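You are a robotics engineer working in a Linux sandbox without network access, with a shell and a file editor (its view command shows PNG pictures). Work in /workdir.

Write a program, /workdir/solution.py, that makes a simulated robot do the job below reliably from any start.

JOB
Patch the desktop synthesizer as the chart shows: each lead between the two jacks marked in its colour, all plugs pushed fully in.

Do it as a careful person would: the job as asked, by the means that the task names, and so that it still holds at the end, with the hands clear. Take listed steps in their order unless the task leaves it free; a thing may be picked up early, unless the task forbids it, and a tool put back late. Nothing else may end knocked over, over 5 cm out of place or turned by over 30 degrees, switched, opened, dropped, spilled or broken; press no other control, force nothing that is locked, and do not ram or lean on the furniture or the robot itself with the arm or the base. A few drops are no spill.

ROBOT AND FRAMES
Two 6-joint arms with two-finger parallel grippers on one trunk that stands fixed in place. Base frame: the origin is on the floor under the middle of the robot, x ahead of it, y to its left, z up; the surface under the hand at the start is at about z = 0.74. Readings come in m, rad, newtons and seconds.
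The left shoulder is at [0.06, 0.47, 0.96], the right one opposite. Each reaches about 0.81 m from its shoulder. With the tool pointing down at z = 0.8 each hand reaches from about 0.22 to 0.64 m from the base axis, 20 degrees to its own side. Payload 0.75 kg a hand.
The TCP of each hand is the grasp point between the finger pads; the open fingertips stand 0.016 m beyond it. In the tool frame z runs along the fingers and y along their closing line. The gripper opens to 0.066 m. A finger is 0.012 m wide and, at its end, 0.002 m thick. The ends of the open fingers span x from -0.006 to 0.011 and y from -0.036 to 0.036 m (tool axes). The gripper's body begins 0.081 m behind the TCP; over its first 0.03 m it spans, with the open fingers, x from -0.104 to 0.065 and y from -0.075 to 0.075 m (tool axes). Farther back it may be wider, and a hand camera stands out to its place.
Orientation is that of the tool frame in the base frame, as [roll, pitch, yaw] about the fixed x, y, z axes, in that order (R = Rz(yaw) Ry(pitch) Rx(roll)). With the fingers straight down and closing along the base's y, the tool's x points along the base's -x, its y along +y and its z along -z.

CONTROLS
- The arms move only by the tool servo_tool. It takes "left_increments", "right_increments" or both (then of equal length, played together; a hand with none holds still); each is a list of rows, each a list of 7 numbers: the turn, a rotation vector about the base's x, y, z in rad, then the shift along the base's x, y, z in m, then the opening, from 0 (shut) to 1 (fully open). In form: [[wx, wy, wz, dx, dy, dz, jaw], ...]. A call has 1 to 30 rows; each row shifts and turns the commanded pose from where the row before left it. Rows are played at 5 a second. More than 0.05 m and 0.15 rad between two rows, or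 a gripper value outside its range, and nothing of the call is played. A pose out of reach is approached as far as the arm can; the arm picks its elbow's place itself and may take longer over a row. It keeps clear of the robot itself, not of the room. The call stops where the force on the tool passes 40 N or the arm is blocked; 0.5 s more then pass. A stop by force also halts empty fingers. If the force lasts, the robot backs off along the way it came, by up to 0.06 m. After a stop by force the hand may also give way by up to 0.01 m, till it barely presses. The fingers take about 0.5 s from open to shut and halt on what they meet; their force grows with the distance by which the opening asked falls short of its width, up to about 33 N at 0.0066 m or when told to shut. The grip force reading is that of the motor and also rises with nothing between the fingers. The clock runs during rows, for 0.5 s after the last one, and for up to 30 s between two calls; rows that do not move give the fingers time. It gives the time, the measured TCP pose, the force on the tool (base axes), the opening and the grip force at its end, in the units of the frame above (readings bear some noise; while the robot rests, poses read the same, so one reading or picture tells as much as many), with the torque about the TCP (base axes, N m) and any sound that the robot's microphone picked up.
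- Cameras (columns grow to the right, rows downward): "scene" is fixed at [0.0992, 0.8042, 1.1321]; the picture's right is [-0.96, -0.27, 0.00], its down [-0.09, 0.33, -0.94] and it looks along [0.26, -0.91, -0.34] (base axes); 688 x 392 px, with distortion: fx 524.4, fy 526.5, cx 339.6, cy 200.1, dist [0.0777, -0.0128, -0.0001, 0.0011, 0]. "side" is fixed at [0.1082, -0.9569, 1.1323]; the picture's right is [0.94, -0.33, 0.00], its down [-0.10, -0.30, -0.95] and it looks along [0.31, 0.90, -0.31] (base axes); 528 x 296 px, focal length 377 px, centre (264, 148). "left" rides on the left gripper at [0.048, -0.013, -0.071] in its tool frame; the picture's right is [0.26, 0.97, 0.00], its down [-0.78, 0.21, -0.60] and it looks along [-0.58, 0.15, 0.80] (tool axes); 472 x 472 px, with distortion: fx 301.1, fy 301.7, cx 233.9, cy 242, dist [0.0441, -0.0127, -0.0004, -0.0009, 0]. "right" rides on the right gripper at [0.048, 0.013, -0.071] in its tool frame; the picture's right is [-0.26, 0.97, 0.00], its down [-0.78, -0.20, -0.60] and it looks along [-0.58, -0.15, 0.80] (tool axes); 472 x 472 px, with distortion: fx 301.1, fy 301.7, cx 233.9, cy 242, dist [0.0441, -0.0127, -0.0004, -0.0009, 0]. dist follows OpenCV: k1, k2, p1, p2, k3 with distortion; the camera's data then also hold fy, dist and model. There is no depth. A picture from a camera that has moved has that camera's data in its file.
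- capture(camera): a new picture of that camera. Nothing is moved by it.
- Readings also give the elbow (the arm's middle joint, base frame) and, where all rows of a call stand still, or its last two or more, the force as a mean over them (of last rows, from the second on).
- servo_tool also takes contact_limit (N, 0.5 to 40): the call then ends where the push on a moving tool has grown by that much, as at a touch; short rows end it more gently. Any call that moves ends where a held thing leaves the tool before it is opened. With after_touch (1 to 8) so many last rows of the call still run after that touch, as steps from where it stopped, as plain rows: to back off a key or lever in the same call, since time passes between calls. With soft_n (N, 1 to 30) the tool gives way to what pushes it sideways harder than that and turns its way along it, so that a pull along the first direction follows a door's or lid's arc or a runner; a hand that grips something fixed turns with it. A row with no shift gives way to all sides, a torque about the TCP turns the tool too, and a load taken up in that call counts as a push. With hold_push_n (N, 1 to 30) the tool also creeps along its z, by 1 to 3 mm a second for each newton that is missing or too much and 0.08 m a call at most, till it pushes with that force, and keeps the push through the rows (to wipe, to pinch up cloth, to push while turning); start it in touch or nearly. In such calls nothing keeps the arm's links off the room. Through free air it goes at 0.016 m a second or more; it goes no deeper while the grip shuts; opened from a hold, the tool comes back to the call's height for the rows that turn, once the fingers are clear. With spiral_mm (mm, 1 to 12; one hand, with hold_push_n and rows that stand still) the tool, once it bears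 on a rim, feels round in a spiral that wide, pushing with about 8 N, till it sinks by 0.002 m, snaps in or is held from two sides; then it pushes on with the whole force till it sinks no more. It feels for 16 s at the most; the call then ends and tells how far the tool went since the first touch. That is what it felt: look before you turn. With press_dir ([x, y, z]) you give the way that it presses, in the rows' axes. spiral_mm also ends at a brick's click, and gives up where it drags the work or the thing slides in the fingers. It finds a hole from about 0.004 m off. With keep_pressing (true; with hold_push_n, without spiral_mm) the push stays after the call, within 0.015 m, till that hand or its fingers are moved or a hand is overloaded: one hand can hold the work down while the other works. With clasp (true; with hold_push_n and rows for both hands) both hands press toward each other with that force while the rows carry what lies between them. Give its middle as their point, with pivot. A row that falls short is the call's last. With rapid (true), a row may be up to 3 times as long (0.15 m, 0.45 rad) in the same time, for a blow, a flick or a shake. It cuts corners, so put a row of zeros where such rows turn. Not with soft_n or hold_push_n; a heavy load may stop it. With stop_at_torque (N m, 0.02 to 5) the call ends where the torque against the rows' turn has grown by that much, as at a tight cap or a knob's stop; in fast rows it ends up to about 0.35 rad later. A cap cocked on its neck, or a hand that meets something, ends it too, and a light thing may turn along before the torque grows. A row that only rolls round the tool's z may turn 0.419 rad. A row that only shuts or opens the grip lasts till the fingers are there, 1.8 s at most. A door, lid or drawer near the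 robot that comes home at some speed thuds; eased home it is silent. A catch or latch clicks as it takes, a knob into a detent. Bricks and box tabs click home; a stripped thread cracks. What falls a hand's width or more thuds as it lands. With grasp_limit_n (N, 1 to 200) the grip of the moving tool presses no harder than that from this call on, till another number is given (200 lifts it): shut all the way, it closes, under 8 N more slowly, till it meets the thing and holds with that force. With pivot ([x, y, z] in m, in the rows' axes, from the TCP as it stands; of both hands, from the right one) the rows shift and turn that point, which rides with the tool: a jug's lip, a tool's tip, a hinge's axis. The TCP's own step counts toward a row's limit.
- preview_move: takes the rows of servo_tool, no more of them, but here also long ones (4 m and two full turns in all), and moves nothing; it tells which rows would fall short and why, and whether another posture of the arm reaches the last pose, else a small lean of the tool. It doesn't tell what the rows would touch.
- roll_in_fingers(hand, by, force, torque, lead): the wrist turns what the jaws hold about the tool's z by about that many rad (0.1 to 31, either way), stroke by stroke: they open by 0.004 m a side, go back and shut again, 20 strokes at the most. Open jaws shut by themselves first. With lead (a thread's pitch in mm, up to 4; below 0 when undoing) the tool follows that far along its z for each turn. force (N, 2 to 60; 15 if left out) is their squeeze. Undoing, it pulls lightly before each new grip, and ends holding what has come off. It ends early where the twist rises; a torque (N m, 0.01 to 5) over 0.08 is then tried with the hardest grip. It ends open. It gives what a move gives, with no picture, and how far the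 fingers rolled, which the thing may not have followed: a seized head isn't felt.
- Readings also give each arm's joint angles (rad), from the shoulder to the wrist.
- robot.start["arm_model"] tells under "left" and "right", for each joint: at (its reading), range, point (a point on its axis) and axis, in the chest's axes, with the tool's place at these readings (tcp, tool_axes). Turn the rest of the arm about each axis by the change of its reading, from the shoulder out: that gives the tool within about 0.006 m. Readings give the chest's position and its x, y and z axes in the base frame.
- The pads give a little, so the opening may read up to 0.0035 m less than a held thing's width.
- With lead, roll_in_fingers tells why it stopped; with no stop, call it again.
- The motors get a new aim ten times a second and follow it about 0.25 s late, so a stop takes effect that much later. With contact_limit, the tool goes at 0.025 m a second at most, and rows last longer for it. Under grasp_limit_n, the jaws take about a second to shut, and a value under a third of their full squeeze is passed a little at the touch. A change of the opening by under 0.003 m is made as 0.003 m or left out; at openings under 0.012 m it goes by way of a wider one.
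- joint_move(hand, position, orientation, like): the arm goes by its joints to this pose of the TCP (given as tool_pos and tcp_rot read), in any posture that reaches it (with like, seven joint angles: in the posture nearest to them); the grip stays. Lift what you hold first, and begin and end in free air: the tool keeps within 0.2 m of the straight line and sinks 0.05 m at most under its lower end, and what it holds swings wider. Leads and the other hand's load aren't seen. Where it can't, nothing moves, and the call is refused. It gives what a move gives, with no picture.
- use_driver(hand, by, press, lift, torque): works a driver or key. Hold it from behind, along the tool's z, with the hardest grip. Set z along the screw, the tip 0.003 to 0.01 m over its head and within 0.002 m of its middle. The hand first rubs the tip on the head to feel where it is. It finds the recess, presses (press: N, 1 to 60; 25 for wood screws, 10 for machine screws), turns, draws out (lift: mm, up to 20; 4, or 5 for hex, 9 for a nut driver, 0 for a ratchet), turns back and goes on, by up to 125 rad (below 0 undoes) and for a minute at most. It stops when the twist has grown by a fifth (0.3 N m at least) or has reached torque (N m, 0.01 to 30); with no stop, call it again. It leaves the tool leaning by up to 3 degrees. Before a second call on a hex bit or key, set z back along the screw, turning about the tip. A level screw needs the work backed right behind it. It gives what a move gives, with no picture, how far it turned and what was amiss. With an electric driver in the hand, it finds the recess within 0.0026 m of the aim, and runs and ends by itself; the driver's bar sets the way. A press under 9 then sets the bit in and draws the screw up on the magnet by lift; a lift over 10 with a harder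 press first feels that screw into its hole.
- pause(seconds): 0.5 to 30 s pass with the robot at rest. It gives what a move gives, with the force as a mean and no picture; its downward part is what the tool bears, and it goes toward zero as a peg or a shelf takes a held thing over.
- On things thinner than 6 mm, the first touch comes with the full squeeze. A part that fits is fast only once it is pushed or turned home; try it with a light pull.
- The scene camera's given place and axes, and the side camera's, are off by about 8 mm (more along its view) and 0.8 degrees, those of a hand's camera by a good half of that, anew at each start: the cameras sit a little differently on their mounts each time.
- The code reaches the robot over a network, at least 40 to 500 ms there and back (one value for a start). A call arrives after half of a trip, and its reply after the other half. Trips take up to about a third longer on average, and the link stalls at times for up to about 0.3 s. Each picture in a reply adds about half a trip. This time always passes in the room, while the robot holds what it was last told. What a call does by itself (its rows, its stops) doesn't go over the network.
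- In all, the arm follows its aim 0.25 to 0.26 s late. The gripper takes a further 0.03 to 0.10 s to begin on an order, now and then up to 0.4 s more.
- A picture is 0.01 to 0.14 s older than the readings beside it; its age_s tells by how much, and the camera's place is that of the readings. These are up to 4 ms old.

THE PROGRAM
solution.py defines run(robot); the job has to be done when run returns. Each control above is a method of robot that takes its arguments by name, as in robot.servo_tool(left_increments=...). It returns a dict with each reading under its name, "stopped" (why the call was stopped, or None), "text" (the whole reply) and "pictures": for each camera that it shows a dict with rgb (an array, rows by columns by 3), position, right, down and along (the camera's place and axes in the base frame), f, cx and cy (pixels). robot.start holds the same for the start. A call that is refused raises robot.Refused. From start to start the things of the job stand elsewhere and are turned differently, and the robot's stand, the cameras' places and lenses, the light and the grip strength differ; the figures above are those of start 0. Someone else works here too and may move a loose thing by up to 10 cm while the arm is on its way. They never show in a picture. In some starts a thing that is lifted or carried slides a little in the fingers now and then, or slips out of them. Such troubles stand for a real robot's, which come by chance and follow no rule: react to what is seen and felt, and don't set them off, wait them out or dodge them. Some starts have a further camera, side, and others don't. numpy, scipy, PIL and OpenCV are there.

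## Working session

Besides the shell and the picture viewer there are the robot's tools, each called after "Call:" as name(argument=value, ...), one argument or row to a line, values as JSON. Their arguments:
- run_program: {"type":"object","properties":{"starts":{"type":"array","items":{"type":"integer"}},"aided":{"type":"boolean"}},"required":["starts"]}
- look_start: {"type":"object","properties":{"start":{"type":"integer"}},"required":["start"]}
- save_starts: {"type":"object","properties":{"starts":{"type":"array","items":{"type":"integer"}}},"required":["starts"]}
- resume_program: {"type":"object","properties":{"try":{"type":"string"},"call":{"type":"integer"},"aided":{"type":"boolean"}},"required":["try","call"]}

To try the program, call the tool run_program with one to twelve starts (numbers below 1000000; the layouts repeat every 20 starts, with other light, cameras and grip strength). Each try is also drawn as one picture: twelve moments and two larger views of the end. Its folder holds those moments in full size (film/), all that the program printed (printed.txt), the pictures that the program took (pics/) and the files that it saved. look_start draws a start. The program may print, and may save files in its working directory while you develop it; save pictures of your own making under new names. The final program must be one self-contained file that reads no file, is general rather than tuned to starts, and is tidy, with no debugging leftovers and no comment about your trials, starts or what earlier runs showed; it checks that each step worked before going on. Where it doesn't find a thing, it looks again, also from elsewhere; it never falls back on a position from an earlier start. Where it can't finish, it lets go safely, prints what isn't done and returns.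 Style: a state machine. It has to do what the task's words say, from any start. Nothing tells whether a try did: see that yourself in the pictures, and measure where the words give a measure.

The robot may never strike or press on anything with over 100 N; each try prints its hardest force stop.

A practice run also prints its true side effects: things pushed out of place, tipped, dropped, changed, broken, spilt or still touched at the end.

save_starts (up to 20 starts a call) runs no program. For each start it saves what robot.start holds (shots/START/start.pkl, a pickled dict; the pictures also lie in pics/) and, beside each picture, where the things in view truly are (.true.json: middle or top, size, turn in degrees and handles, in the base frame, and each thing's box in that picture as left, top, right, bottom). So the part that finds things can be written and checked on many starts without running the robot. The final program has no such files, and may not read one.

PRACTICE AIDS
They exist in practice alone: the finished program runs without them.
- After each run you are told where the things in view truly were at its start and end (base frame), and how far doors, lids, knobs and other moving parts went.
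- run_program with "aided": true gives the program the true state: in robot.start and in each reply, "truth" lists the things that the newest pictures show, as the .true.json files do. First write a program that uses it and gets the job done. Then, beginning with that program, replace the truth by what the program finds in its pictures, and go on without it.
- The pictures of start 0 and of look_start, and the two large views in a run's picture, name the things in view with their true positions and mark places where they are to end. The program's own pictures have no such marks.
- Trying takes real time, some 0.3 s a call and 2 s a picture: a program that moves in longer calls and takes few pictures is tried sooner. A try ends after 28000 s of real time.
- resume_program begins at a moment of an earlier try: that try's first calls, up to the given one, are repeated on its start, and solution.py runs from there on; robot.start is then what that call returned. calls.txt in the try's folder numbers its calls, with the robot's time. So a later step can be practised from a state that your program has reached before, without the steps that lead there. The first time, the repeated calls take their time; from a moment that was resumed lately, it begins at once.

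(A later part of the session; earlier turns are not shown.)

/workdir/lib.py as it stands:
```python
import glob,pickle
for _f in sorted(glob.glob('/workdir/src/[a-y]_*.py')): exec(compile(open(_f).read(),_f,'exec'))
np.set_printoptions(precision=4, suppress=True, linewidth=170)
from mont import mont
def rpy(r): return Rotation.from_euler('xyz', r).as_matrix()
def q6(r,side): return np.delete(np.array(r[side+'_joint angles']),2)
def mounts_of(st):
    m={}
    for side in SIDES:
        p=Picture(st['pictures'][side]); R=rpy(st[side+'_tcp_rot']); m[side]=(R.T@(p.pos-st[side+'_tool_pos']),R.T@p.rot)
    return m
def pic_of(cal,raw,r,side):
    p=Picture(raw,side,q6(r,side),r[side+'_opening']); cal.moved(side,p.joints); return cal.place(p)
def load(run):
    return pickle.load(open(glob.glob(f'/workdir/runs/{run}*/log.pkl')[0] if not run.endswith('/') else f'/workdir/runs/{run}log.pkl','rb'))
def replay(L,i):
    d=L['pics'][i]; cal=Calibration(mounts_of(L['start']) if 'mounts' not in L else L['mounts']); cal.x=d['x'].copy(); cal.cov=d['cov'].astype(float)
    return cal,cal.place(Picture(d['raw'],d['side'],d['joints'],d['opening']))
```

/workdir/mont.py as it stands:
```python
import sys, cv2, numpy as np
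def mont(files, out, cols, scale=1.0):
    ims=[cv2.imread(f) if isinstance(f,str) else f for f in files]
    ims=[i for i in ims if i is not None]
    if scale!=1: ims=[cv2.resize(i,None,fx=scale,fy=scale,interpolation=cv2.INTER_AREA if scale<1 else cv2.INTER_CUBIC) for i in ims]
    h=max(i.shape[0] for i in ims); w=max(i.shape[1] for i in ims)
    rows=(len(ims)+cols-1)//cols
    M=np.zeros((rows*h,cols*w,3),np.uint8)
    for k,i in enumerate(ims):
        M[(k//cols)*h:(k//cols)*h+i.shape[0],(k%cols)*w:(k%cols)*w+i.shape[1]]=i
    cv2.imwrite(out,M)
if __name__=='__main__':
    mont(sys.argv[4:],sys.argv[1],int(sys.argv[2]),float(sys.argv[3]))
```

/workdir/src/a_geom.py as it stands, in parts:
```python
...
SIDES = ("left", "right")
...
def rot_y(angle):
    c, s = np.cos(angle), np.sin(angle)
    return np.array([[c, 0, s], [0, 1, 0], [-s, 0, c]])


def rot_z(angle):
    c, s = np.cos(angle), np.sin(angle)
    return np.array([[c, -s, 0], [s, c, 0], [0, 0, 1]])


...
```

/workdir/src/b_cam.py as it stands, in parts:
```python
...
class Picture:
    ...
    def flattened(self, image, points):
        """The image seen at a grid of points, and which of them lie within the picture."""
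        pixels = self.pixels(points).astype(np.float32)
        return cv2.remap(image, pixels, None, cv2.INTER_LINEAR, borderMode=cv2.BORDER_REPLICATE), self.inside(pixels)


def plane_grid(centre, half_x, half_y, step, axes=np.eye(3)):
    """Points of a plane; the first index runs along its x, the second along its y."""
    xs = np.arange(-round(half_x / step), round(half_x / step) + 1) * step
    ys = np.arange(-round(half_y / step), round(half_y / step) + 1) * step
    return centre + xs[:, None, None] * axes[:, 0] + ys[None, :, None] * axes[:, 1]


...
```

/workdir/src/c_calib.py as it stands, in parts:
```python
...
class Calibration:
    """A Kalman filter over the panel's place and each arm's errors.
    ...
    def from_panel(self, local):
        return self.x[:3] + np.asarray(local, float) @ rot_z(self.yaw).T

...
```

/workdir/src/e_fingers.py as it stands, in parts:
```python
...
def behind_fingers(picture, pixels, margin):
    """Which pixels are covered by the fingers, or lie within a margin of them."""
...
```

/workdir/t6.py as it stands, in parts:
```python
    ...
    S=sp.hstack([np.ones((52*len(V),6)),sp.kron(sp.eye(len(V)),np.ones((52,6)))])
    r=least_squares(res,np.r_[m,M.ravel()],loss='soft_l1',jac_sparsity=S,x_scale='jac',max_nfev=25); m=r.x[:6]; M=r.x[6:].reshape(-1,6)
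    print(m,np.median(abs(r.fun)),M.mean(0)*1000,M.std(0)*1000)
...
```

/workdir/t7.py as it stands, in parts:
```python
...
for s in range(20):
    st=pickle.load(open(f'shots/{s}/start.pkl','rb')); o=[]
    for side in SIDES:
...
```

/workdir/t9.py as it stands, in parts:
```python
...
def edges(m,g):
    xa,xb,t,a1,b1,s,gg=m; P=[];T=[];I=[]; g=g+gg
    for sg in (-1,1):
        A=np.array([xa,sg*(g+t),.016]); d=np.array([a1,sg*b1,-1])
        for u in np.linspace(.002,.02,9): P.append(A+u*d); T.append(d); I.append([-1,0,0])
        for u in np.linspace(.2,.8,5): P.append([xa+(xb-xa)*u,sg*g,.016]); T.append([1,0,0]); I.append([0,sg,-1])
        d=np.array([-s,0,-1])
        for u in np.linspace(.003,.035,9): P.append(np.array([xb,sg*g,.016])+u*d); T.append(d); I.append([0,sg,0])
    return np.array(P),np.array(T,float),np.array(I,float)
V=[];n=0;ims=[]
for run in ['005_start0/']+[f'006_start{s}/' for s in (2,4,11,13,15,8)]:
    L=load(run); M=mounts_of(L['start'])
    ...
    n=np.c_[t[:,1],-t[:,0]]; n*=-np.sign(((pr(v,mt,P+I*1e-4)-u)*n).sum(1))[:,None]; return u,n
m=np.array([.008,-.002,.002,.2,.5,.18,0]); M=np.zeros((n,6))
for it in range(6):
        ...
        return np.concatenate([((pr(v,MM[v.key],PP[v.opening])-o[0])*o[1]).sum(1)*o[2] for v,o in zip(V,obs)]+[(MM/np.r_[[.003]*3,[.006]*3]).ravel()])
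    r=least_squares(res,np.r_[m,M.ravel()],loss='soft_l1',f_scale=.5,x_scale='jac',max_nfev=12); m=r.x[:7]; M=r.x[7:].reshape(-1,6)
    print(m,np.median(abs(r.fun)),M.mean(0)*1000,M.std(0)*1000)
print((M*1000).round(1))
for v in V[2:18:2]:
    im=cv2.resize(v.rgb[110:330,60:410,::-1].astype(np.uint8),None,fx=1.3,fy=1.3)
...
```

View /workdir/v/a.png

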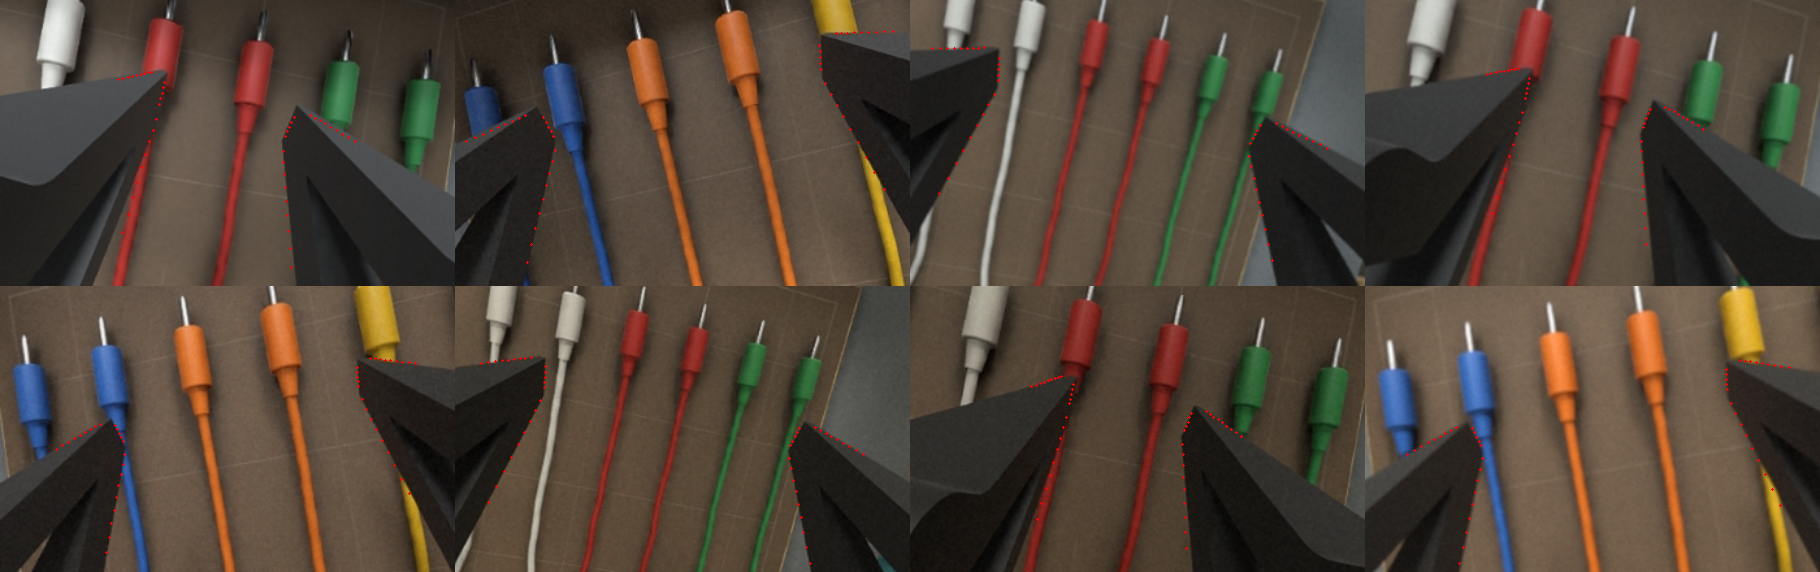

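```bash
cd /workdir; python3 - <<'E'
s=open('t9.py').read()
s=s.replace("xa,xb,t,a1,b1,s,gg=m;","xa,xb,t,a1,b1,s,gg,zt,toe=m;").replace(".016]","zt]").replace("d=np.array([-s,0,-1])","d=np.array([-s,sg*toe,-1])")
s=s.replace("m=np.array([.008,-.002,.002,.2,.5,.18,0])","m=np.array([.007,-.003,.002,.28,.25,.17,0,.017,.03])").replace("x[7:]","x[9:]").replace("x[:7]","x[:9]").replace("max_nfev=12","max_nfev=25")
s=s.replace("V[2:18:2]","V[19:35:2]")
open('t9.py','w').write(s)
E
time python3 t9.py
```

```text
[ 0.0066 -0.0025  0.0023  0.241   0.3626  0.2914  0.      0.0177  0.0684] 0.611546826341639 [ -0.0463  -0.0842   0.0866  -3.7502  -4.2478 -11.4026] [ 3.1013  1.8013  4.8322 12.158  19.6508 15.2054]
[ 0.0057 -0.0024  0.0052  0.2742  0.2809  0.3339 -0.0001  0.0175  0.0873] 0.4114633159713253 [-0.3847  0.3559 -0.1814 -1.8443 -0.1676 -6.5052] [ 3.6058  1.6908  4.3931  9.0022  5.4696 13.3539]
[ 0.0065 -0.0025  0.0036  0.2438  0.3448  0.3448  0.      0.0175  0.0923] 0.2597312233612949 [-0.3613  0.5855 -0.2617 -0.4339  0.795  -4.6631] [3.7996 1.7158 4.3326 5.6738 4.2905 7.5741]
[ 0.0066 -0.0024  0.0039  0.2554  0.3112  0.3535 -0.0001  0.0173  0.096 ] 0.22708978863140256 [-0.3925  0.6398 -0.2746 -0.4145  0.7675 -3.6282] [3.7759 1.7037 4.325  5.2831 3.8214 5.8778]
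[ 0.0069 -0.0026  0.003   0.2323  0.3624  0.3523 -0.0001  0.0174  0.0966] 0.2011070862235208 [-0.4102  0.6832 -0.2666 -0.2333  0.2919 -3.1745] [3.7425 1.7674 4.3635 4.9334 3.2468 4.8538]
[ 0.0068 -0.0027  0.003   0.2331  0.3624  0.352  -0.0001  0.0173  0.0964] 0.22659817370371904 [-0.4741  0.687  -0.256  -0.1873 -0.2846 -3.1955] [3.7557 1.7826 4.3296 5.0499 3.156  4.9413]
[[ -5.5   1.5   5.7   2.2   0.8  -4.7]
 [ -7.   -0.8   3.3   4.4  -6.    2.5]
 [ -3.1   0.8  -1.   -5.6  -0.6  -4.9]
 [  4.9  -1.4  -4.7   0.   -0.7  -1.7]
 [  2.9   0.7  -0.5  -5.9  -1.5  -3.2]
 [  2.6  -0.6  -0.2   4.    1.5  -3.7]
 [  0.7  -1.4  -0.6  -1.6  -4.2  -4. ]
 [  0.4  -0.2   2.5  -0.4  -5.7   7.9]
 [ -6.2   0.5   0.6  -5.9   1.1 -10.8]
 [ -2.7   0.4  -1.3   2.    0.3  -2.7]
 [  4.5   2.1  -8.3  -1.3   5.6 -11.7]
 [  2.4   1.4   6.1  -7.4   1.3   0.9]
 [ -0.3   0.5  -8.4   0.6   3.6  -0.6]
 [ -0.5   6.    3.3  12.4   0.5  -8. ]]
real	0m14.567s
user	0m20.389s
sys	0m0.156s
```

```bash
cd /workdir; sed -i 's/xa,xb,t,a1,b1,s,gg,zt,toe=m;/xa,xb,t,a1,b1,s,gg,zt,toe=m; zt=.016; t=.002; gg=0;/' t9.py; python3 t9.py | sed -n 6p; cat > t10.py <<'E'
from lib import *
import json,collections
C=collections.defaultdict(list)
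for s in range(20):
    st=pickle.load(open(f'shots/{s}/start.pkl','rb'))
    for side in SIDES:
        cal=Calibration(mounts_of(st)); p=pic_of(cal,st['pictures'][side],st,side)
        for t in json.load(open(f'shots/{s}/pics/000_{side}.true.json'))['things']:
            if 'plug' not in t['name']: continue
            b=t['box']
            if min(b)<3 or max(b)>468: continue
            u=int((b[0]+b[2])/2); v=int((b[1]+b[3])/2)
            if behind_fingers(p,np.array([u,v]),25): continue
            C[t['name'].split()[0]].append(np.median(p.rgb[v-1:v+2,u-1:u+2].reshape(-1,3),axis=0))
            C['mat'].append(np.median(p.rgb[max(b[1]-20,0):b[1],b[0]:b[2]].reshape(-1,3),axis=0))
for k,v in C.items():
    h=cv2.cvtColor(np.array(v,np.float32)[None]/255,cv2.COLOR_RGB2HSV)[0]
    if k=='red': h[:,0]=(h[:,0]+180)%360-180
    print(k,len(v),*[np.percentile(h[:,i],[0,10,50,90,100]).round(2) for i in range(3)])
ims=[]
for run in ['005_start0/']+[f'006_start{s}/' for s in (2,4,11,13,15,8)]:
    L=load(run)
    for i,d in enumerate(L['pics']):
        if d['tag']=='chart':
            cal,p=replay(L,i); g=plane_grid(cal.from_panel([0.236,0,0.085]),.1,.21,.001,rot_z(cal.yaw)@rot_y(-1.04))
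            ims.append(p.flattened(p.rgb,g)[0][::-1,::-1,::-1].astype(np.uint8))
mont(ims,'v/a.png',3)
E
python3 t10.py
```

```text
[     0.0072     -0.0026 263085.2763      0.2167      0.4127      0.3462 134677.7362 162174.8322      0.0932] 0.2326167260739209 [-0.414   0.6797 -1.8081 -0.3638  0.2293 -3.1806] [3.8131 1.7487 4.3651 4.8048 3.4666 5.0667]Traceback (most recent call last):
  File "/workdir/t10.py", line 10, in <module>
    b=t['box']
      ~^^^^^^^
KeyError: 'box'
```

View /workdir/v/a.png

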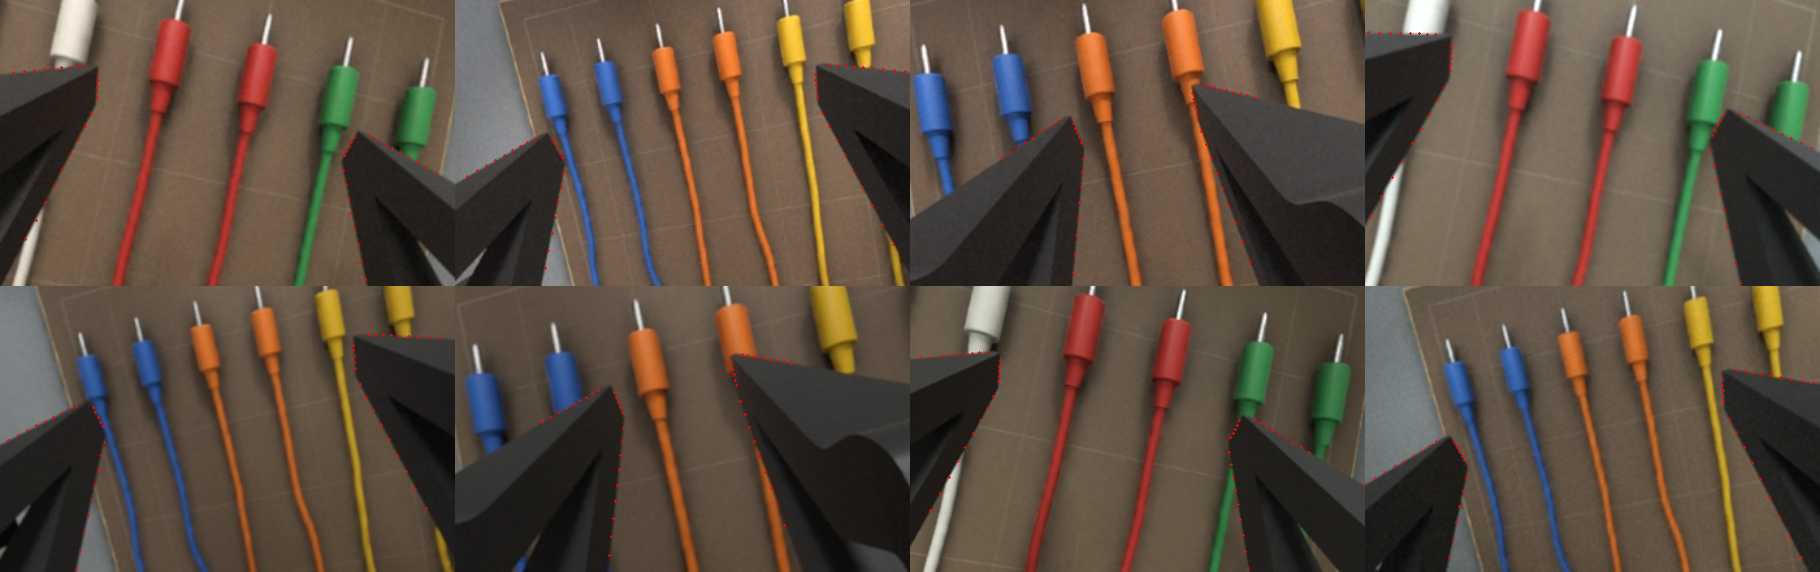

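```bash
cd /workdir && ls && wc -l src/*.py dev.py exp.py lib.py && cat src/a_geom.py src/b_cam.py
```

```text
base.py
cal.pkl
dev.py
exp.py
g.py
kin.py
lib.py
mk.sh
mont.py
pics
runs
shots
solution.py
src
start0
t1.py
t10.py
t2.py
t3.py
t4.py
t5.py
t6.py
t7.py
t8.py
t9.py
v
  142 src/a_geom.py
   89 src/b_cam.py
  134 src/c_calib.py
  128 src/d_panel.py
   34 src/e_fingers.py
  128 src/m_hand.py
   30 dev.py
   30 exp.py
   18 lib.py
  733 total
"""Patch the desktop synthesizer as its chart shows."""

import itertools

import cv2
import numpy as np
from scipy.ndimage import map_coordinates
from scipy.spatial.transform import Rotation

# --------------------------------------------------------------------------
# Shapes of the things (metres)
# --------------------------------------------------------------------------

SIDES = ("left", "right")
INWARD = {"left": -1.0, "right": 1.0}   # the way along y from a shoulder to the middle
UP = np.array([0.0, 0.0, 1.0])

MAT_Z = 0.749
PANEL_Z = 0.791
# Jacks and knobs as (column, row): columns count from the left, rows from the back.
JACKS = [(column, row) for column in range(6) for row in (1, 2)] + [(3, 0)]
KNOBS = [(column, 0) for column in range(6) if column != 3]
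RING_RADIUS = 0.006
HOLE_RADIUS = 0.002


def grid_place(spot):
    """Place of a jack or knob in the panel's frame (x to the back, y to the left)."""
    column, row = spot
    return np.array([(1 - row) * 0.04, (2.5 - column) * 0.05, 0.0])


# --------------------------------------------------------------------------
# Geometry and kinematics
# --------------------------------------------------------------------------

def rot_x(angle):
    c, s = np.cos(angle), np.sin(angle)
    return np.array([[1, 0, 0], [0, c, -s], [0, s, c]])


def rot_y(angle):
    c, s = np.cos(angle), np.sin(angle)
    return np.array([[c, 0, s], [0, 1, 0], [-s, 0, c]])


def rot_z(angle):
    c, s = np.cos(angle), np.sin(angle)
    return np.array([[c, -s, 0], [s, c, 0], [0, 0, 1]])


def turn(vector):
    return Rotation.from_rotvec(vector).as_matrix()


def turn_between(start, end):
    """Rotation vector, in the base's axes, that takes one orientation to another."""
    return Rotation.from_matrix(end @ start.T).as_rotvec()


def unit(vector):
    vector = np.asarray(vector, float)
    return vector / np.linalg.norm(vector, axis=-1, keepdims=True)


def wrap(angle):
    return (angle + np.pi) % (2 * np.pi) - np.pi


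def heading(azimuth):
    return np.array([np.cos(azimuth), np.sin(azimuth), 0.0])


def leaning(azimuth, lean):
    """Tool axes with the fingers leaning from straight down toward an azimuth."""
    return rot_z(azimuth) @ rot_y(-lean) @ np.diag([-1.0, 1.0, -1.0])


UPPER_ARM = np.array([0.05955, 0.0, 0.3])
FOREARM = 0.3
HAND = 0.1997
WRIST_TO_TOOL = np.array([[0.0, 0.0, 1.0], [0.0, 1.0, 0.0], [-1.0, 0.0, 0.0]])


def shoulder(side):
    return np.array([0.06, -0.47 * INWARD[side], 0.96])


def links(side, q):
    """Origin and axes of each of the six links."""
    sign = INWARD[side]
    base = rot_z(sign * q[0])
    upper = base @ rot_y(q[1])
    fore = upper @ rot_y(q[2] - np.pi / 2)
    roll = fore @ rot_x(sign * q[3])
    pitch = roll @ rot_y(q[4])
    hand = pitch @ rot_x(sign * q[5])
    start = shoulder(side)
    elbow = start + upper @ UPPER_ARM
    wrist = elbow + FOREARM * fore[:, 0]
    return [start, start, elbow, wrist, wrist, wrist], [base, upper, fore, roll, pitch, hand]


def forward(side, q):
    origins, axes = links(side, q)
    return origins[5] + HAND * axes[5][:, 0], axes[5] @ WRIST_TO_TOOL


def inverse(side, pos, rot):
    """Joint angles (elbow up, wrist bent forward) for a tool pose, or None out of reach."""
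    sign = INWARD[side]
    wrist = pos - HAND * rot[:, 2] - shoulder(side)
    azimuth, out = np.arctan2(wrist[1], wrist[0]), np.hypot(wrist[0], wrist[1])
    span, upper = np.linalg.norm(wrist), np.linalg.norm(UPPER_ARM)
    cosine = (upper ** 2 + span ** 2 - FOREARM ** 2) / (2 * upper * span)
    if abs(cosine) > 1:
        return None
    rise = np.arctan2(wrist[2], out) + np.arccos(cosine)
    slope = np.arctan2(wrist[2] - upper * np.sin(rise), out - upper * np.cos(rise))
    lean = np.arctan2(UPPER_ARM[2], UPPER_ARM[0]) - rise
    m = (rot_z(azimuth) @ rot_y(-slope)).T @ rot @ WRIST_TO_TOOL.T
    return np.array([sign * azimuth, lean, np.pi / 2 - slope - lean,
                     sign * np.arctan2(m[1, 0], -m[2, 0]), np.arccos(np.clip(m[0, 0], -1, 1)),
                     sign * np.arctan2(m[0, 1], m[0, 2])])


def gravity_torques(side, q):
    """Rough load on each joint in N m; the joints flex in proportion to it."""
    origins, axes = links(side, q)
    masses = [(1, 0.80, (0.02, 0, 0.226)), (2, 1.11, (0.148, 0, 0)),
              (4, 0.41, (0.047, 0, 0.011)), (5, 0.59, (0.113, 0, 0.024))]
    sign = INWARD[side]
    hinges = [sign * axes[0][:, 2], axes[1][:, 1], axes[2][:, 1],
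              sign * axes[3][:, 0], axes[4][:, 1], sign * axes[5][:, 0]]
    torques = np.zeros(6)
    for link, mass, centre in masses:
        place = origins[link] + axes[link] @ centre
        for joint in range(link + 1):
            lever, hinge = place - origins[joint], hinges[joint]
            torques[joint] += 9.81 * mass * (lever[0] * hinge[1] - lever[1] * hinge[0])
    return torques


# --------------------------------------------------------------------------
# Pictures
# --------------------------------------------------------------------------

class Picture:
    """A picture with its camera; pos and rot hold the best known pose of the camera."""

    def __init__(self, raw, side=None, joints=None, opening=None):
        self.side, self.joints, self.opening = side, joints, opening
        self.rgb = np.asarray(raw["rgb"], np.float32)
        self.grey = self.rgb.mean(axis=2)
        self.focal = np.array([raw["f"], raw.get("fy", raw["f"])])
        self.centre = np.array([raw["cx"], raw["cy"]])
        self.dist = np.array(raw.get("dist", np.zeros(5)), float)
        left, _, right = np.linalg.svd(np.column_stack([raw["right"], raw["down"], raw["along"]]))
        self.read_pos, self.read_rot = np.array(raw["position"], float), left @ right
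        self.pos, self.rot = self.read_pos, self.read_rot

    def pixels(self, points, pose=None):
        """Where points appear; those behind the camera land far outside the picture."""
        pos, rot = pose or (self.pos, self.rot)
        local = (np.asarray(points, float) - pos) @ rot
        depth = np.maximum(local[..., 2], 1e-4)
        x, y = local[..., 0] / depth, local[..., 1] / depth
        k1, k2, p1, p2, k3 = self.dist
        r2 = np.minimum(x * x + y * y, 2.0)
        radial = 1 + r2 * (k1 + r2 * (k2 + r2 * k3))
        bent = np.stack([x * radial + 2 * p1 * x * y + p2 * (r2 + 2 * x * x),
                         y * radial + 2 * p2 * x * y + p1 * (r2 + 2 * y * y)], axis=-1)
        return np.where(local[..., 2:] > 1e-3, bent * self.focal + self.centre, -1e4)

    def rays(self, pixels):
        matrix = np.array([[self.focal[0], 0, self.centre[0]], [0, self.focal[1], self.centre[1]], [0, 0, 1]])
        flat = cv2.undistortPoints(np.array(pixels, float).reshape(-1, 1, 2), matrix, self.dist)[:, 0]
        return unit(np.column_stack([flat, np.ones(len(flat))])) @ self.rot.T

    def on_level(self, pixels, z):
        rays = self.rays(pixels)
        return self.pos + rays * ((z - self.pos[2]) / rays[:, 2:])

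    def inside(self, pixels, margin=2):
        limit = np.array(self.grey.shape[::-1]) - 1 - margin
        return np.all((pixels >= margin) & (pixels <= limit), axis=-1)

    def sample(self, image, pixels):
        where = [pixels[..., 1], pixels[..., 0]]
        if image.ndim == 2:
            return map_coordinates(image, where, order=1, mode="nearest")
        return np.stack([map_coordinates(image[..., k], where, order=1, mode="nearest") for k in range(3)], axis=-1)

    def flattened(self, image, points):
        """The image seen at a grid of points, and which of them lie within the picture."""
        pixels = self.pixels(points).astype(np.float32)
        return cv2.remap(image, pixels, None, cv2.INTER_LINEAR, borderMode=cv2.BORDER_REPLICATE), self.inside(pixels)


def plane_grid(centre, half_x, half_y, step, axes=np.eye(3)):
    """Points of a plane; the first index runs along its x, the second along its y."""
    xs = np.arange(-round(half_x / step), round(half_x / step) + 1) * step
    ys = np.arange(-round(half_y / step), round(half_y / step) + 1) * step
    return centre + xs[:, None, None] * axes[:, 0] + ys[None, :, None] * axes[:, 1]


def peak_offset(before, at, after):
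    """Offset of a parabola's top from the middle one of three samples."""
    return np.clip(0.5 * (before - after) / np.minimum(before - 2 * at + after, -1e-9), -0.5, 0.5)


def strongest(profiles):
    """Fractional index and height of each row's largest value."""
    rows = np.arange(len(profiles))
    best = np.clip(profiles.argmax(axis=1), 1, profiles.shape[1] - 2)
    height = profiles[rows, best]
    return best + peak_offset(profiles[rows, best - 1], height, profiles[rows, best + 1]), height


def robust_fit(residuals, prior, covariance, start=None, rounds=6):
    """Most likely parameters and their covariance; residuals come in units of their noise."""
    x = np.array(prior if start is None else start, float)
    information = np.linalg.inv(covariance)
    for _ in range(rounds):
        r = residuals(x)
        slopes = np.column_stack([(residuals(x + 1e-6 * e) - r) / 1e-6 for e in np.eye(len(x))])
        weights = 1 / (1 + (r / 2.5) ** 2)
        total = information + slopes.T @ (weights[:, None] * slopes)
        x = x - np.linalg.solve(total, slopes.T @ (weights * r) + information @ (x - prior))
    return x, np.linalg.inv(total)
```

```bash
cd /workdir && cat src/c_calib.py src/d_panel.py src/e_fingers.py
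```

```text
# --------------------------------------------------------------------------
# Calibration: where the panel is, and where hands and cameras truly are
# --------------------------------------------------------------------------

class Calibration:
    """A Kalman filter over the panel's place and each arm's errors.

    An arm has joint offsets, flex under gravity, a camera that sits a little
    off its mount, and play, which is forgotten as the joints move.
    """

    OFFSET = np.radians([0.6, 0.8, 1.2, 2.0, 1.5, 1.5])
    FLEX_MEAN = np.radians([0.0, 0.05, 0.15, 0.0, 0.0, 0.0])
    FLEX = np.radians([0.01, 0.06, 0.25, 1.2, 1.2, 0.01])
    MOUNT = np.array([0.003] * 3 + [0.006] * 3)
    PLAY = np.radians([0.15, 0.15, 0.2, 0.45, 0.45, 0.45])

    def __init__(self, mounts):
        self.mounts = mounts
        arm_mean = np.concatenate([np.zeros(6), self.FLEX_MEAN, np.zeros(12)])
        arm_spread = np.concatenate([self.OFFSET, self.FLEX, self.MOUNT, self.PLAY])
        self.x = np.concatenate([[0.43, 0.0, PANEL_Z, 0.0], arm_mean, arm_mean])
        self.cov = np.diag(np.concatenate([[0.3, 0.3, 0.002, 0.3], arm_spread, arm_spread]) ** 2)
        self.joints = {}

    @staticmethod
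    def _first(side):
        return 4 + 24 * SIDES.index(side)

    def _reduction(self, side, q):
        """Matrix from the state to (panel, joint errors, camera's mount) in one posture."""
        first = self._first(side)
        matrix = np.zeros((16, len(self.x)))
        matrix[:4, :4] = np.eye(4)
        matrix[4:10, first:first + 6] = matrix[4:10, first + 18:first + 24] = np.eye(6)
        matrix[4:10, first + 6:first + 12] = np.diag(gravity_torques(side, q))
        matrix[10:, first + 12:first + 18] = np.eye(6)
        return matrix

    def moved(self, side, q):
        """Let the play of the joints that have moved become uncertain again."""
        change = np.abs(q - self.joints.get(side, q))
        keep = np.ones(len(self.x))
        play = slice(self._first(side) + 18, self._first(side) + 24)
        keep[play] = np.exp(-(change + 0.2 * change.max() + 0.003) / 0.25)
        self.x = self.x * keep
        self.cov = self.cov * np.outer(keep, keep)
        self.cov[play, play] += np.diag((1 - keep[play] ** 2) * self.PLAY ** 2)
        self.joints[side] = q

    @staticmethod
    def _shifted(side, q, errors, pos, rot):
        read_pos, read_rot = forward(side, q)
        true_pos, true_rot = forward(side, q + errors)
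        change = true_rot @ read_rot.T
        return true_pos + change @ (pos - read_pos), change @ rot

    def true_pose(self, side, q, pos, rot):
        return self._shifted(side, q, (self._reduction(side, q) @ self.x)[4:10], pos, rot)

    def read_joints(self, side, pos, rot):
        """What the joints read when the tool truly has this pose; None out of reach."""
        q = inverse(side, pos, rot)
        return None if q is None else q - (self._reduction(side, q) @ self.x)[4:10]

    def camera_in_tool(self, side, errors=None):
        if errors is None:
            errors = self.x[self._first(side) + 12:self._first(side) + 18]
        pos, rot = self.mounts[side]
        return pos + errors[:3], turn(errors[3:]) @ rot

    def _tool(self, picture, reduced):
        mount_pos, mount_rot = self.mounts[picture.side]
        rot = picture.read_rot @ mount_rot.T
        return self._shifted(picture.side, picture.joints, reduced[4:10], picture.read_pos - rot @ mount_pos, rot)

    def _camera(self, picture, reduced):
        pos, rot = self._tool(picture, reduced)
        mount_pos, mount_rot = self.camera_in_tool(picture.side, reduced[10:])
        return pos + rot @ mount_pos, rot @ mount_rot

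    def place(self, picture):
        """Give a picture the best known poses of its camera and of its hand."""
        reduced = self._reduction(picture.side, picture.joints) @ self.x
        picture.pos, picture.rot = self._camera(picture, reduced)
        picture.tool_pos, picture.tool_rot = self._tool(picture, reduced)
        picture.mount = self.camera_in_tool(picture.side)
        return picture

    def _update(self, picture, residuals, rounds=6):
        matrix = self._reduction(picture.side, picture.joints)
        prior, spread = matrix @ self.x, matrix @ self.cov @ matrix.T
        found, left = robust_fit(residuals, prior, spread, rounds=rounds)
        gain = self.cov @ matrix.T @ np.linalg.inv(spread)
        self.x = self.x + gain @ (found - prior)
        self.cov = self.cov - gain @ (spread - left) @ gain.T
        self.cov = (self.cov + self.cov.T) / 2
        self.place(picture)
        return residuals(found)

    def saw_jacks(self, picture, jacks, pixels):
        local = np.array([grid_place(jack) for jack in jacks])

        def residuals(reduced):
            places = reduced[:3] + local @ rot_z(reduced[3]).T
            return (picture.pixels(places, self._camera(picture, reduced)) - pixels).ravel() / 0.35

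        return self._update(picture, residuals, rounds=10)

    def saw_fingers(self, picture, points, pixels, normals):
        def residuals(reduced):
            seen = picture.pixels(points, self.camera_in_tool(picture.side, reduced[10:]))
            return ((seen - pixels) * normals).sum(axis=1) / 0.8

        return self._update(picture, residuals, rounds=10)

    @property
    def centre(self):
        return self.x[:3].copy()

    @property
    def yaw(self):
        return self.x[3]

    def from_panel(self, local):
        return self.x[:3] + np.asarray(local, float) @ rot_z(self.yaw).T

    def to_panel(self, points):
        return (np.asarray(points, float) - self.x[:3]) @ rot_z(self.yaw)

    def jack(self, jack):
        return self.from_panel(grid_place(jack))


# --------------------------------------------------------------------------
# Seeing the panel
# --------------------------------------------------------------------------

def ring_pattern(step):
    radius = np.linalg.norm(plane_grid(np.zeros(3), 0.0085, 0.0085, step), axis=2)
    ring = np.clip((RING_RADIUS - radius) / step + 0.5, 0, 1) * np.clip((radius - HOLE_RADIUS) / step + 0.5, 0, 1)
    return cv2.GaussianBlur(ring.astype(np.float32), (0, 0), 0.0005 / step)


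def find_rings(picture, centre, half_x, half_y):
    """Places at the panel's height that look like a jack: a bright ring round a dark hole."""
    step = 0.001
    points = plane_grid(centre, half_x, half_y, step)
    flat, seen = picture.flattened(picture.grey, points)
    pattern = ring_pattern(step)
    border = len(pattern) // 2
    match = np.pad(cv2.matchTemplate(flat, pattern, cv2.TM_CCOEFF_NORMED), border)
    match *= cv2.erode(seen.astype(np.uint8), np.ones((11, 11), np.uint8))
    peaks = np.argwhere((match > 0.72) & (match >= cv2.dilate(match, np.ones((9, 9), np.uint8))))
    found = []
    for i, j in peaks:
        patch = flat[i - border:i + border + 1, j - border:j + border + 1]
        bright, dark = np.median(patch[pattern > 0.8]), np.median(patch[pattern < 0.05])
        hole = flat[i - 1:i + 2, j - 1:j + 2].min()
        if bright > 1.4 * dark + 10 and hole < bright - 0.2 * (bright - dark):
            found.append(points[i, j])
    return np.reshape(found, (-1, 3))


def ring_centre(picture, guess):
    """Pixel of a ring's centre, from a circle through its outer edge; None if it isn't clear."""
    angles = np.linspace(0, 2 * np.pi, 36, endpoint=False)
    spokes = np.column_stack([np.cos(angles), np.sin(angles), np.zeros(len(angles))])
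    radii = RING_RADIUS + np.linspace(-0.002, 0.002, 17)
    centre = np.array(guess, float)
    for _ in range(3):
        pixels = picture.pixels(centre + radii[None, :, None] * spokes[:, None, :])
        profiles = picture.sample(picture.grey, pixels)
        index, drop = strongest(profiles[:, :-4] - profiles[:, 4:])
        reach = np.interp(index + 2, np.arange(len(radii)), radii)
        good = picture.inside(pixels).all(axis=1) & (drop > max(5.0, 0.3 * np.percentile(drop, 75)))
        if good.sum() < 18:
            return None
        design = np.column_stack([spokes[:, :2], np.ones(len(angles))])
        weights = good * 1.0
        for _ in range(6):
            fit = np.linalg.lstsq(np.vstack([design * weights[:, None], [0, 0, 1.5]]),
                                  np.append(reach * weights, 1.5 * RING_RADIUS), rcond=None)[0]
            miss = np.abs(design @ fit - reach)
            weights = good / (1 + (miss / 0.0003) ** 2)
        centre[:2] += fit[:2]
    if (good & (miss < 0.0004)).sum() < 20 or abs(fit[2] - RING_RADIUS) > 0.0007:
        return None
    return picture.pixels(centre)


def match_grid(picture, rings):
    """Which ring is which jack, with no knowledge of the panel's place; None if in doubt."""
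    if len(rings) < 5:
        return None
    grid = np.array([grid_place(jack)[:2] for jack in JACKS])
    flat = rings[:, :2]
    results = {}
    for a, b in itertools.permutations(range(len(flat)), 2):
        step = flat[b] - flat[a]
        if abs(np.linalg.norm(step) - 0.05) > 0.006 or step[1] < 0.035:
            continue
        axes = np.array([[step[1], -step[0]], step]) / 0.05
        for anchor in grid:
            places = flat[a] + (grid - anchor) @ axes
            for tolerance in (0.009, 0.006, 0.004):
                gaps = np.linalg.norm(places[:, None] - flat[None], axis=2)
                hit, ring = gaps.min(axis=1) < tolerance, gaps.argmin(axis=1)
                if hit.sum() < 4 or len(set(grid[hit, 0])) < 2:
                    break
                design = np.column_stack([grid, np.ones(len(grid))])
                places = design @ np.linalg.lstsq(design[hit], flat[ring[hit]], rcond=None)[0]
            else:
                pixels = picture.pixels(np.column_stack([places, np.full(len(places), rings[0, 2])]))
                missing = ~hit & picture.inside(pixels, 10) & ~behind_fingers(picture, pixels, 8)
                pairs = tuple((JACKS[k], ring[k]) for k in np.flatnonzero(hit))
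                results[tuple(np.round(places.mean(axis=0) / 0.001))] = (hit.sum() - missing.sum(), pairs)
    ranked = sorted(results.items(), key=lambda item: -item[1][0])
    if not ranked:
        return None
    place, (score, pairs) = ranked[0]
    rivals = [other for where, (other, _) in ranked if np.linalg.norm(np.subtract(where, place)) > 20]
    if score < 5 or (rivals and rivals[0] > score - 2):
        return None
    return [jack for jack, _ in pairs], rings[[ring for _, ring in pairs]]


def measure_rings(calibration, picture, jacks, places):
    """Correct the calibration with rings seen at these places; gives the jacks that fit."""
    measured = [(jack, ring_centre(picture, place)) for jack, place in zip(jacks, places)]
    measured = [(jack, pixel) for jack, pixel in measured if pixel is not None]
    if not measured:
        return []
    jacks, pixels = [jack for jack, _ in measured], np.array([pixel for _, pixel in measured])
    misses = np.abs(calibration.saw_jacks(picture, jacks, pixels)).reshape(-1, 2).max(axis=1)
    return [jack for jack, miss in zip(jacks, misses) if miss < 5]


def locate_panel(calibration, picture):
    """Find the panel anywhere in a picture and correct the calibration with it."""
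    below = picture.on_level([picture.centre - [0, 60]], PANEL_Z)[0]
    matched = match_grid(picture, find_rings(picture, below, 0.25, 0.32))
    return [] if matched is None else measure_rings(calibration, picture, *matched)


def track_panel(calibration, picture, jacks=JACKS):
    """Correct the calibration with those of the jacks that show near their expected places."""
    rings = find_rings(picture, calibration.centre, 0.08, 0.17)
    if len(rings) == 0 or len(jacks) == 0:
        return []
    expected = np.array([calibration.jack(jack) for jack in jacks])
    offsets = rings[None] - expected[:, None]
    near = offsets[np.linalg.norm(offsets, axis=2) < 0.017]
    if len(near) == 0:
        return []
    votes = (np.linalg.norm(near[:, None] - near[None], axis=2) < 0.006).sum(axis=1)
    shift = near[np.argmax(votes - 20 * np.linalg.norm(near, axis=1))]
    gaps = np.linalg.norm(offsets - shift, axis=2)
    hits = np.flatnonzero(gaps.min(axis=1) < 0.008)
    return measure_rings(calibration, picture, [jacks[k] for k in hits], rings[gaps.argmin(axis=1)[hits]])


# --------------------------------------------------------------------------
# Seeing the fingers
# --------------------------------------------------------------------------

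# A fingertip in tool axes: its two corners, its thickness, and how it widens toward the hand.
TIP_FRONT, TIP_BACK, TIP_Z, TIP_THICKNESS = 0.008, -0.002, 0.016, 0.002
FRONT_SLOPE, OUTER_SLOPE, BACK_SLOPE = 0.2, 0.5, 0.18


def finger_corners(opening, sign):
    """Corners of one finger's outline as its hand's camera sees it."""
    front = np.array([TIP_FRONT, sign * (opening / 2 + TIP_THICKNESS), TIP_Z])
    tip = np.array([TIP_FRONT, sign * opening / 2, TIP_Z])
    back = np.array([TIP_BACK, sign * opening / 2, TIP_Z])
    return front, np.array([FRONT_SLOPE, sign * OUTER_SLOPE, -1.0]), tip, back, np.array([-BACK_SLOPE, 0.0, -1.0])


def behind_fingers(picture, pixels, margin):
    """Which pixels are covered by the fingers, or lie within a margin of them."""
    covered = np.zeros(np.shape(pixels)[:-1], bool)
    for sign in (-1, 1):
        front, outward, tip, back, inward = finger_corners(picture.opening, sign)
        chain = picture.pixels([front + 0.03 * outward, front, tip, back, back + 0.03 * inward], picture.mount)
        middle = (chain[0] + chain[2] + chain[4]) / 3
        within = np.ones_like(covered)
        for a, b in ((0, 1), (2, 3), (3, 4)):
            along = unit(chain[b] - chain[a])
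            normal = np.array([along[1], -along[0]])
            normal *= np.sign(normal @ (middle - chain[a]))
            within &= (pixels - chain[a]) @ normal > -margin
        covered |= within
    return covered
```

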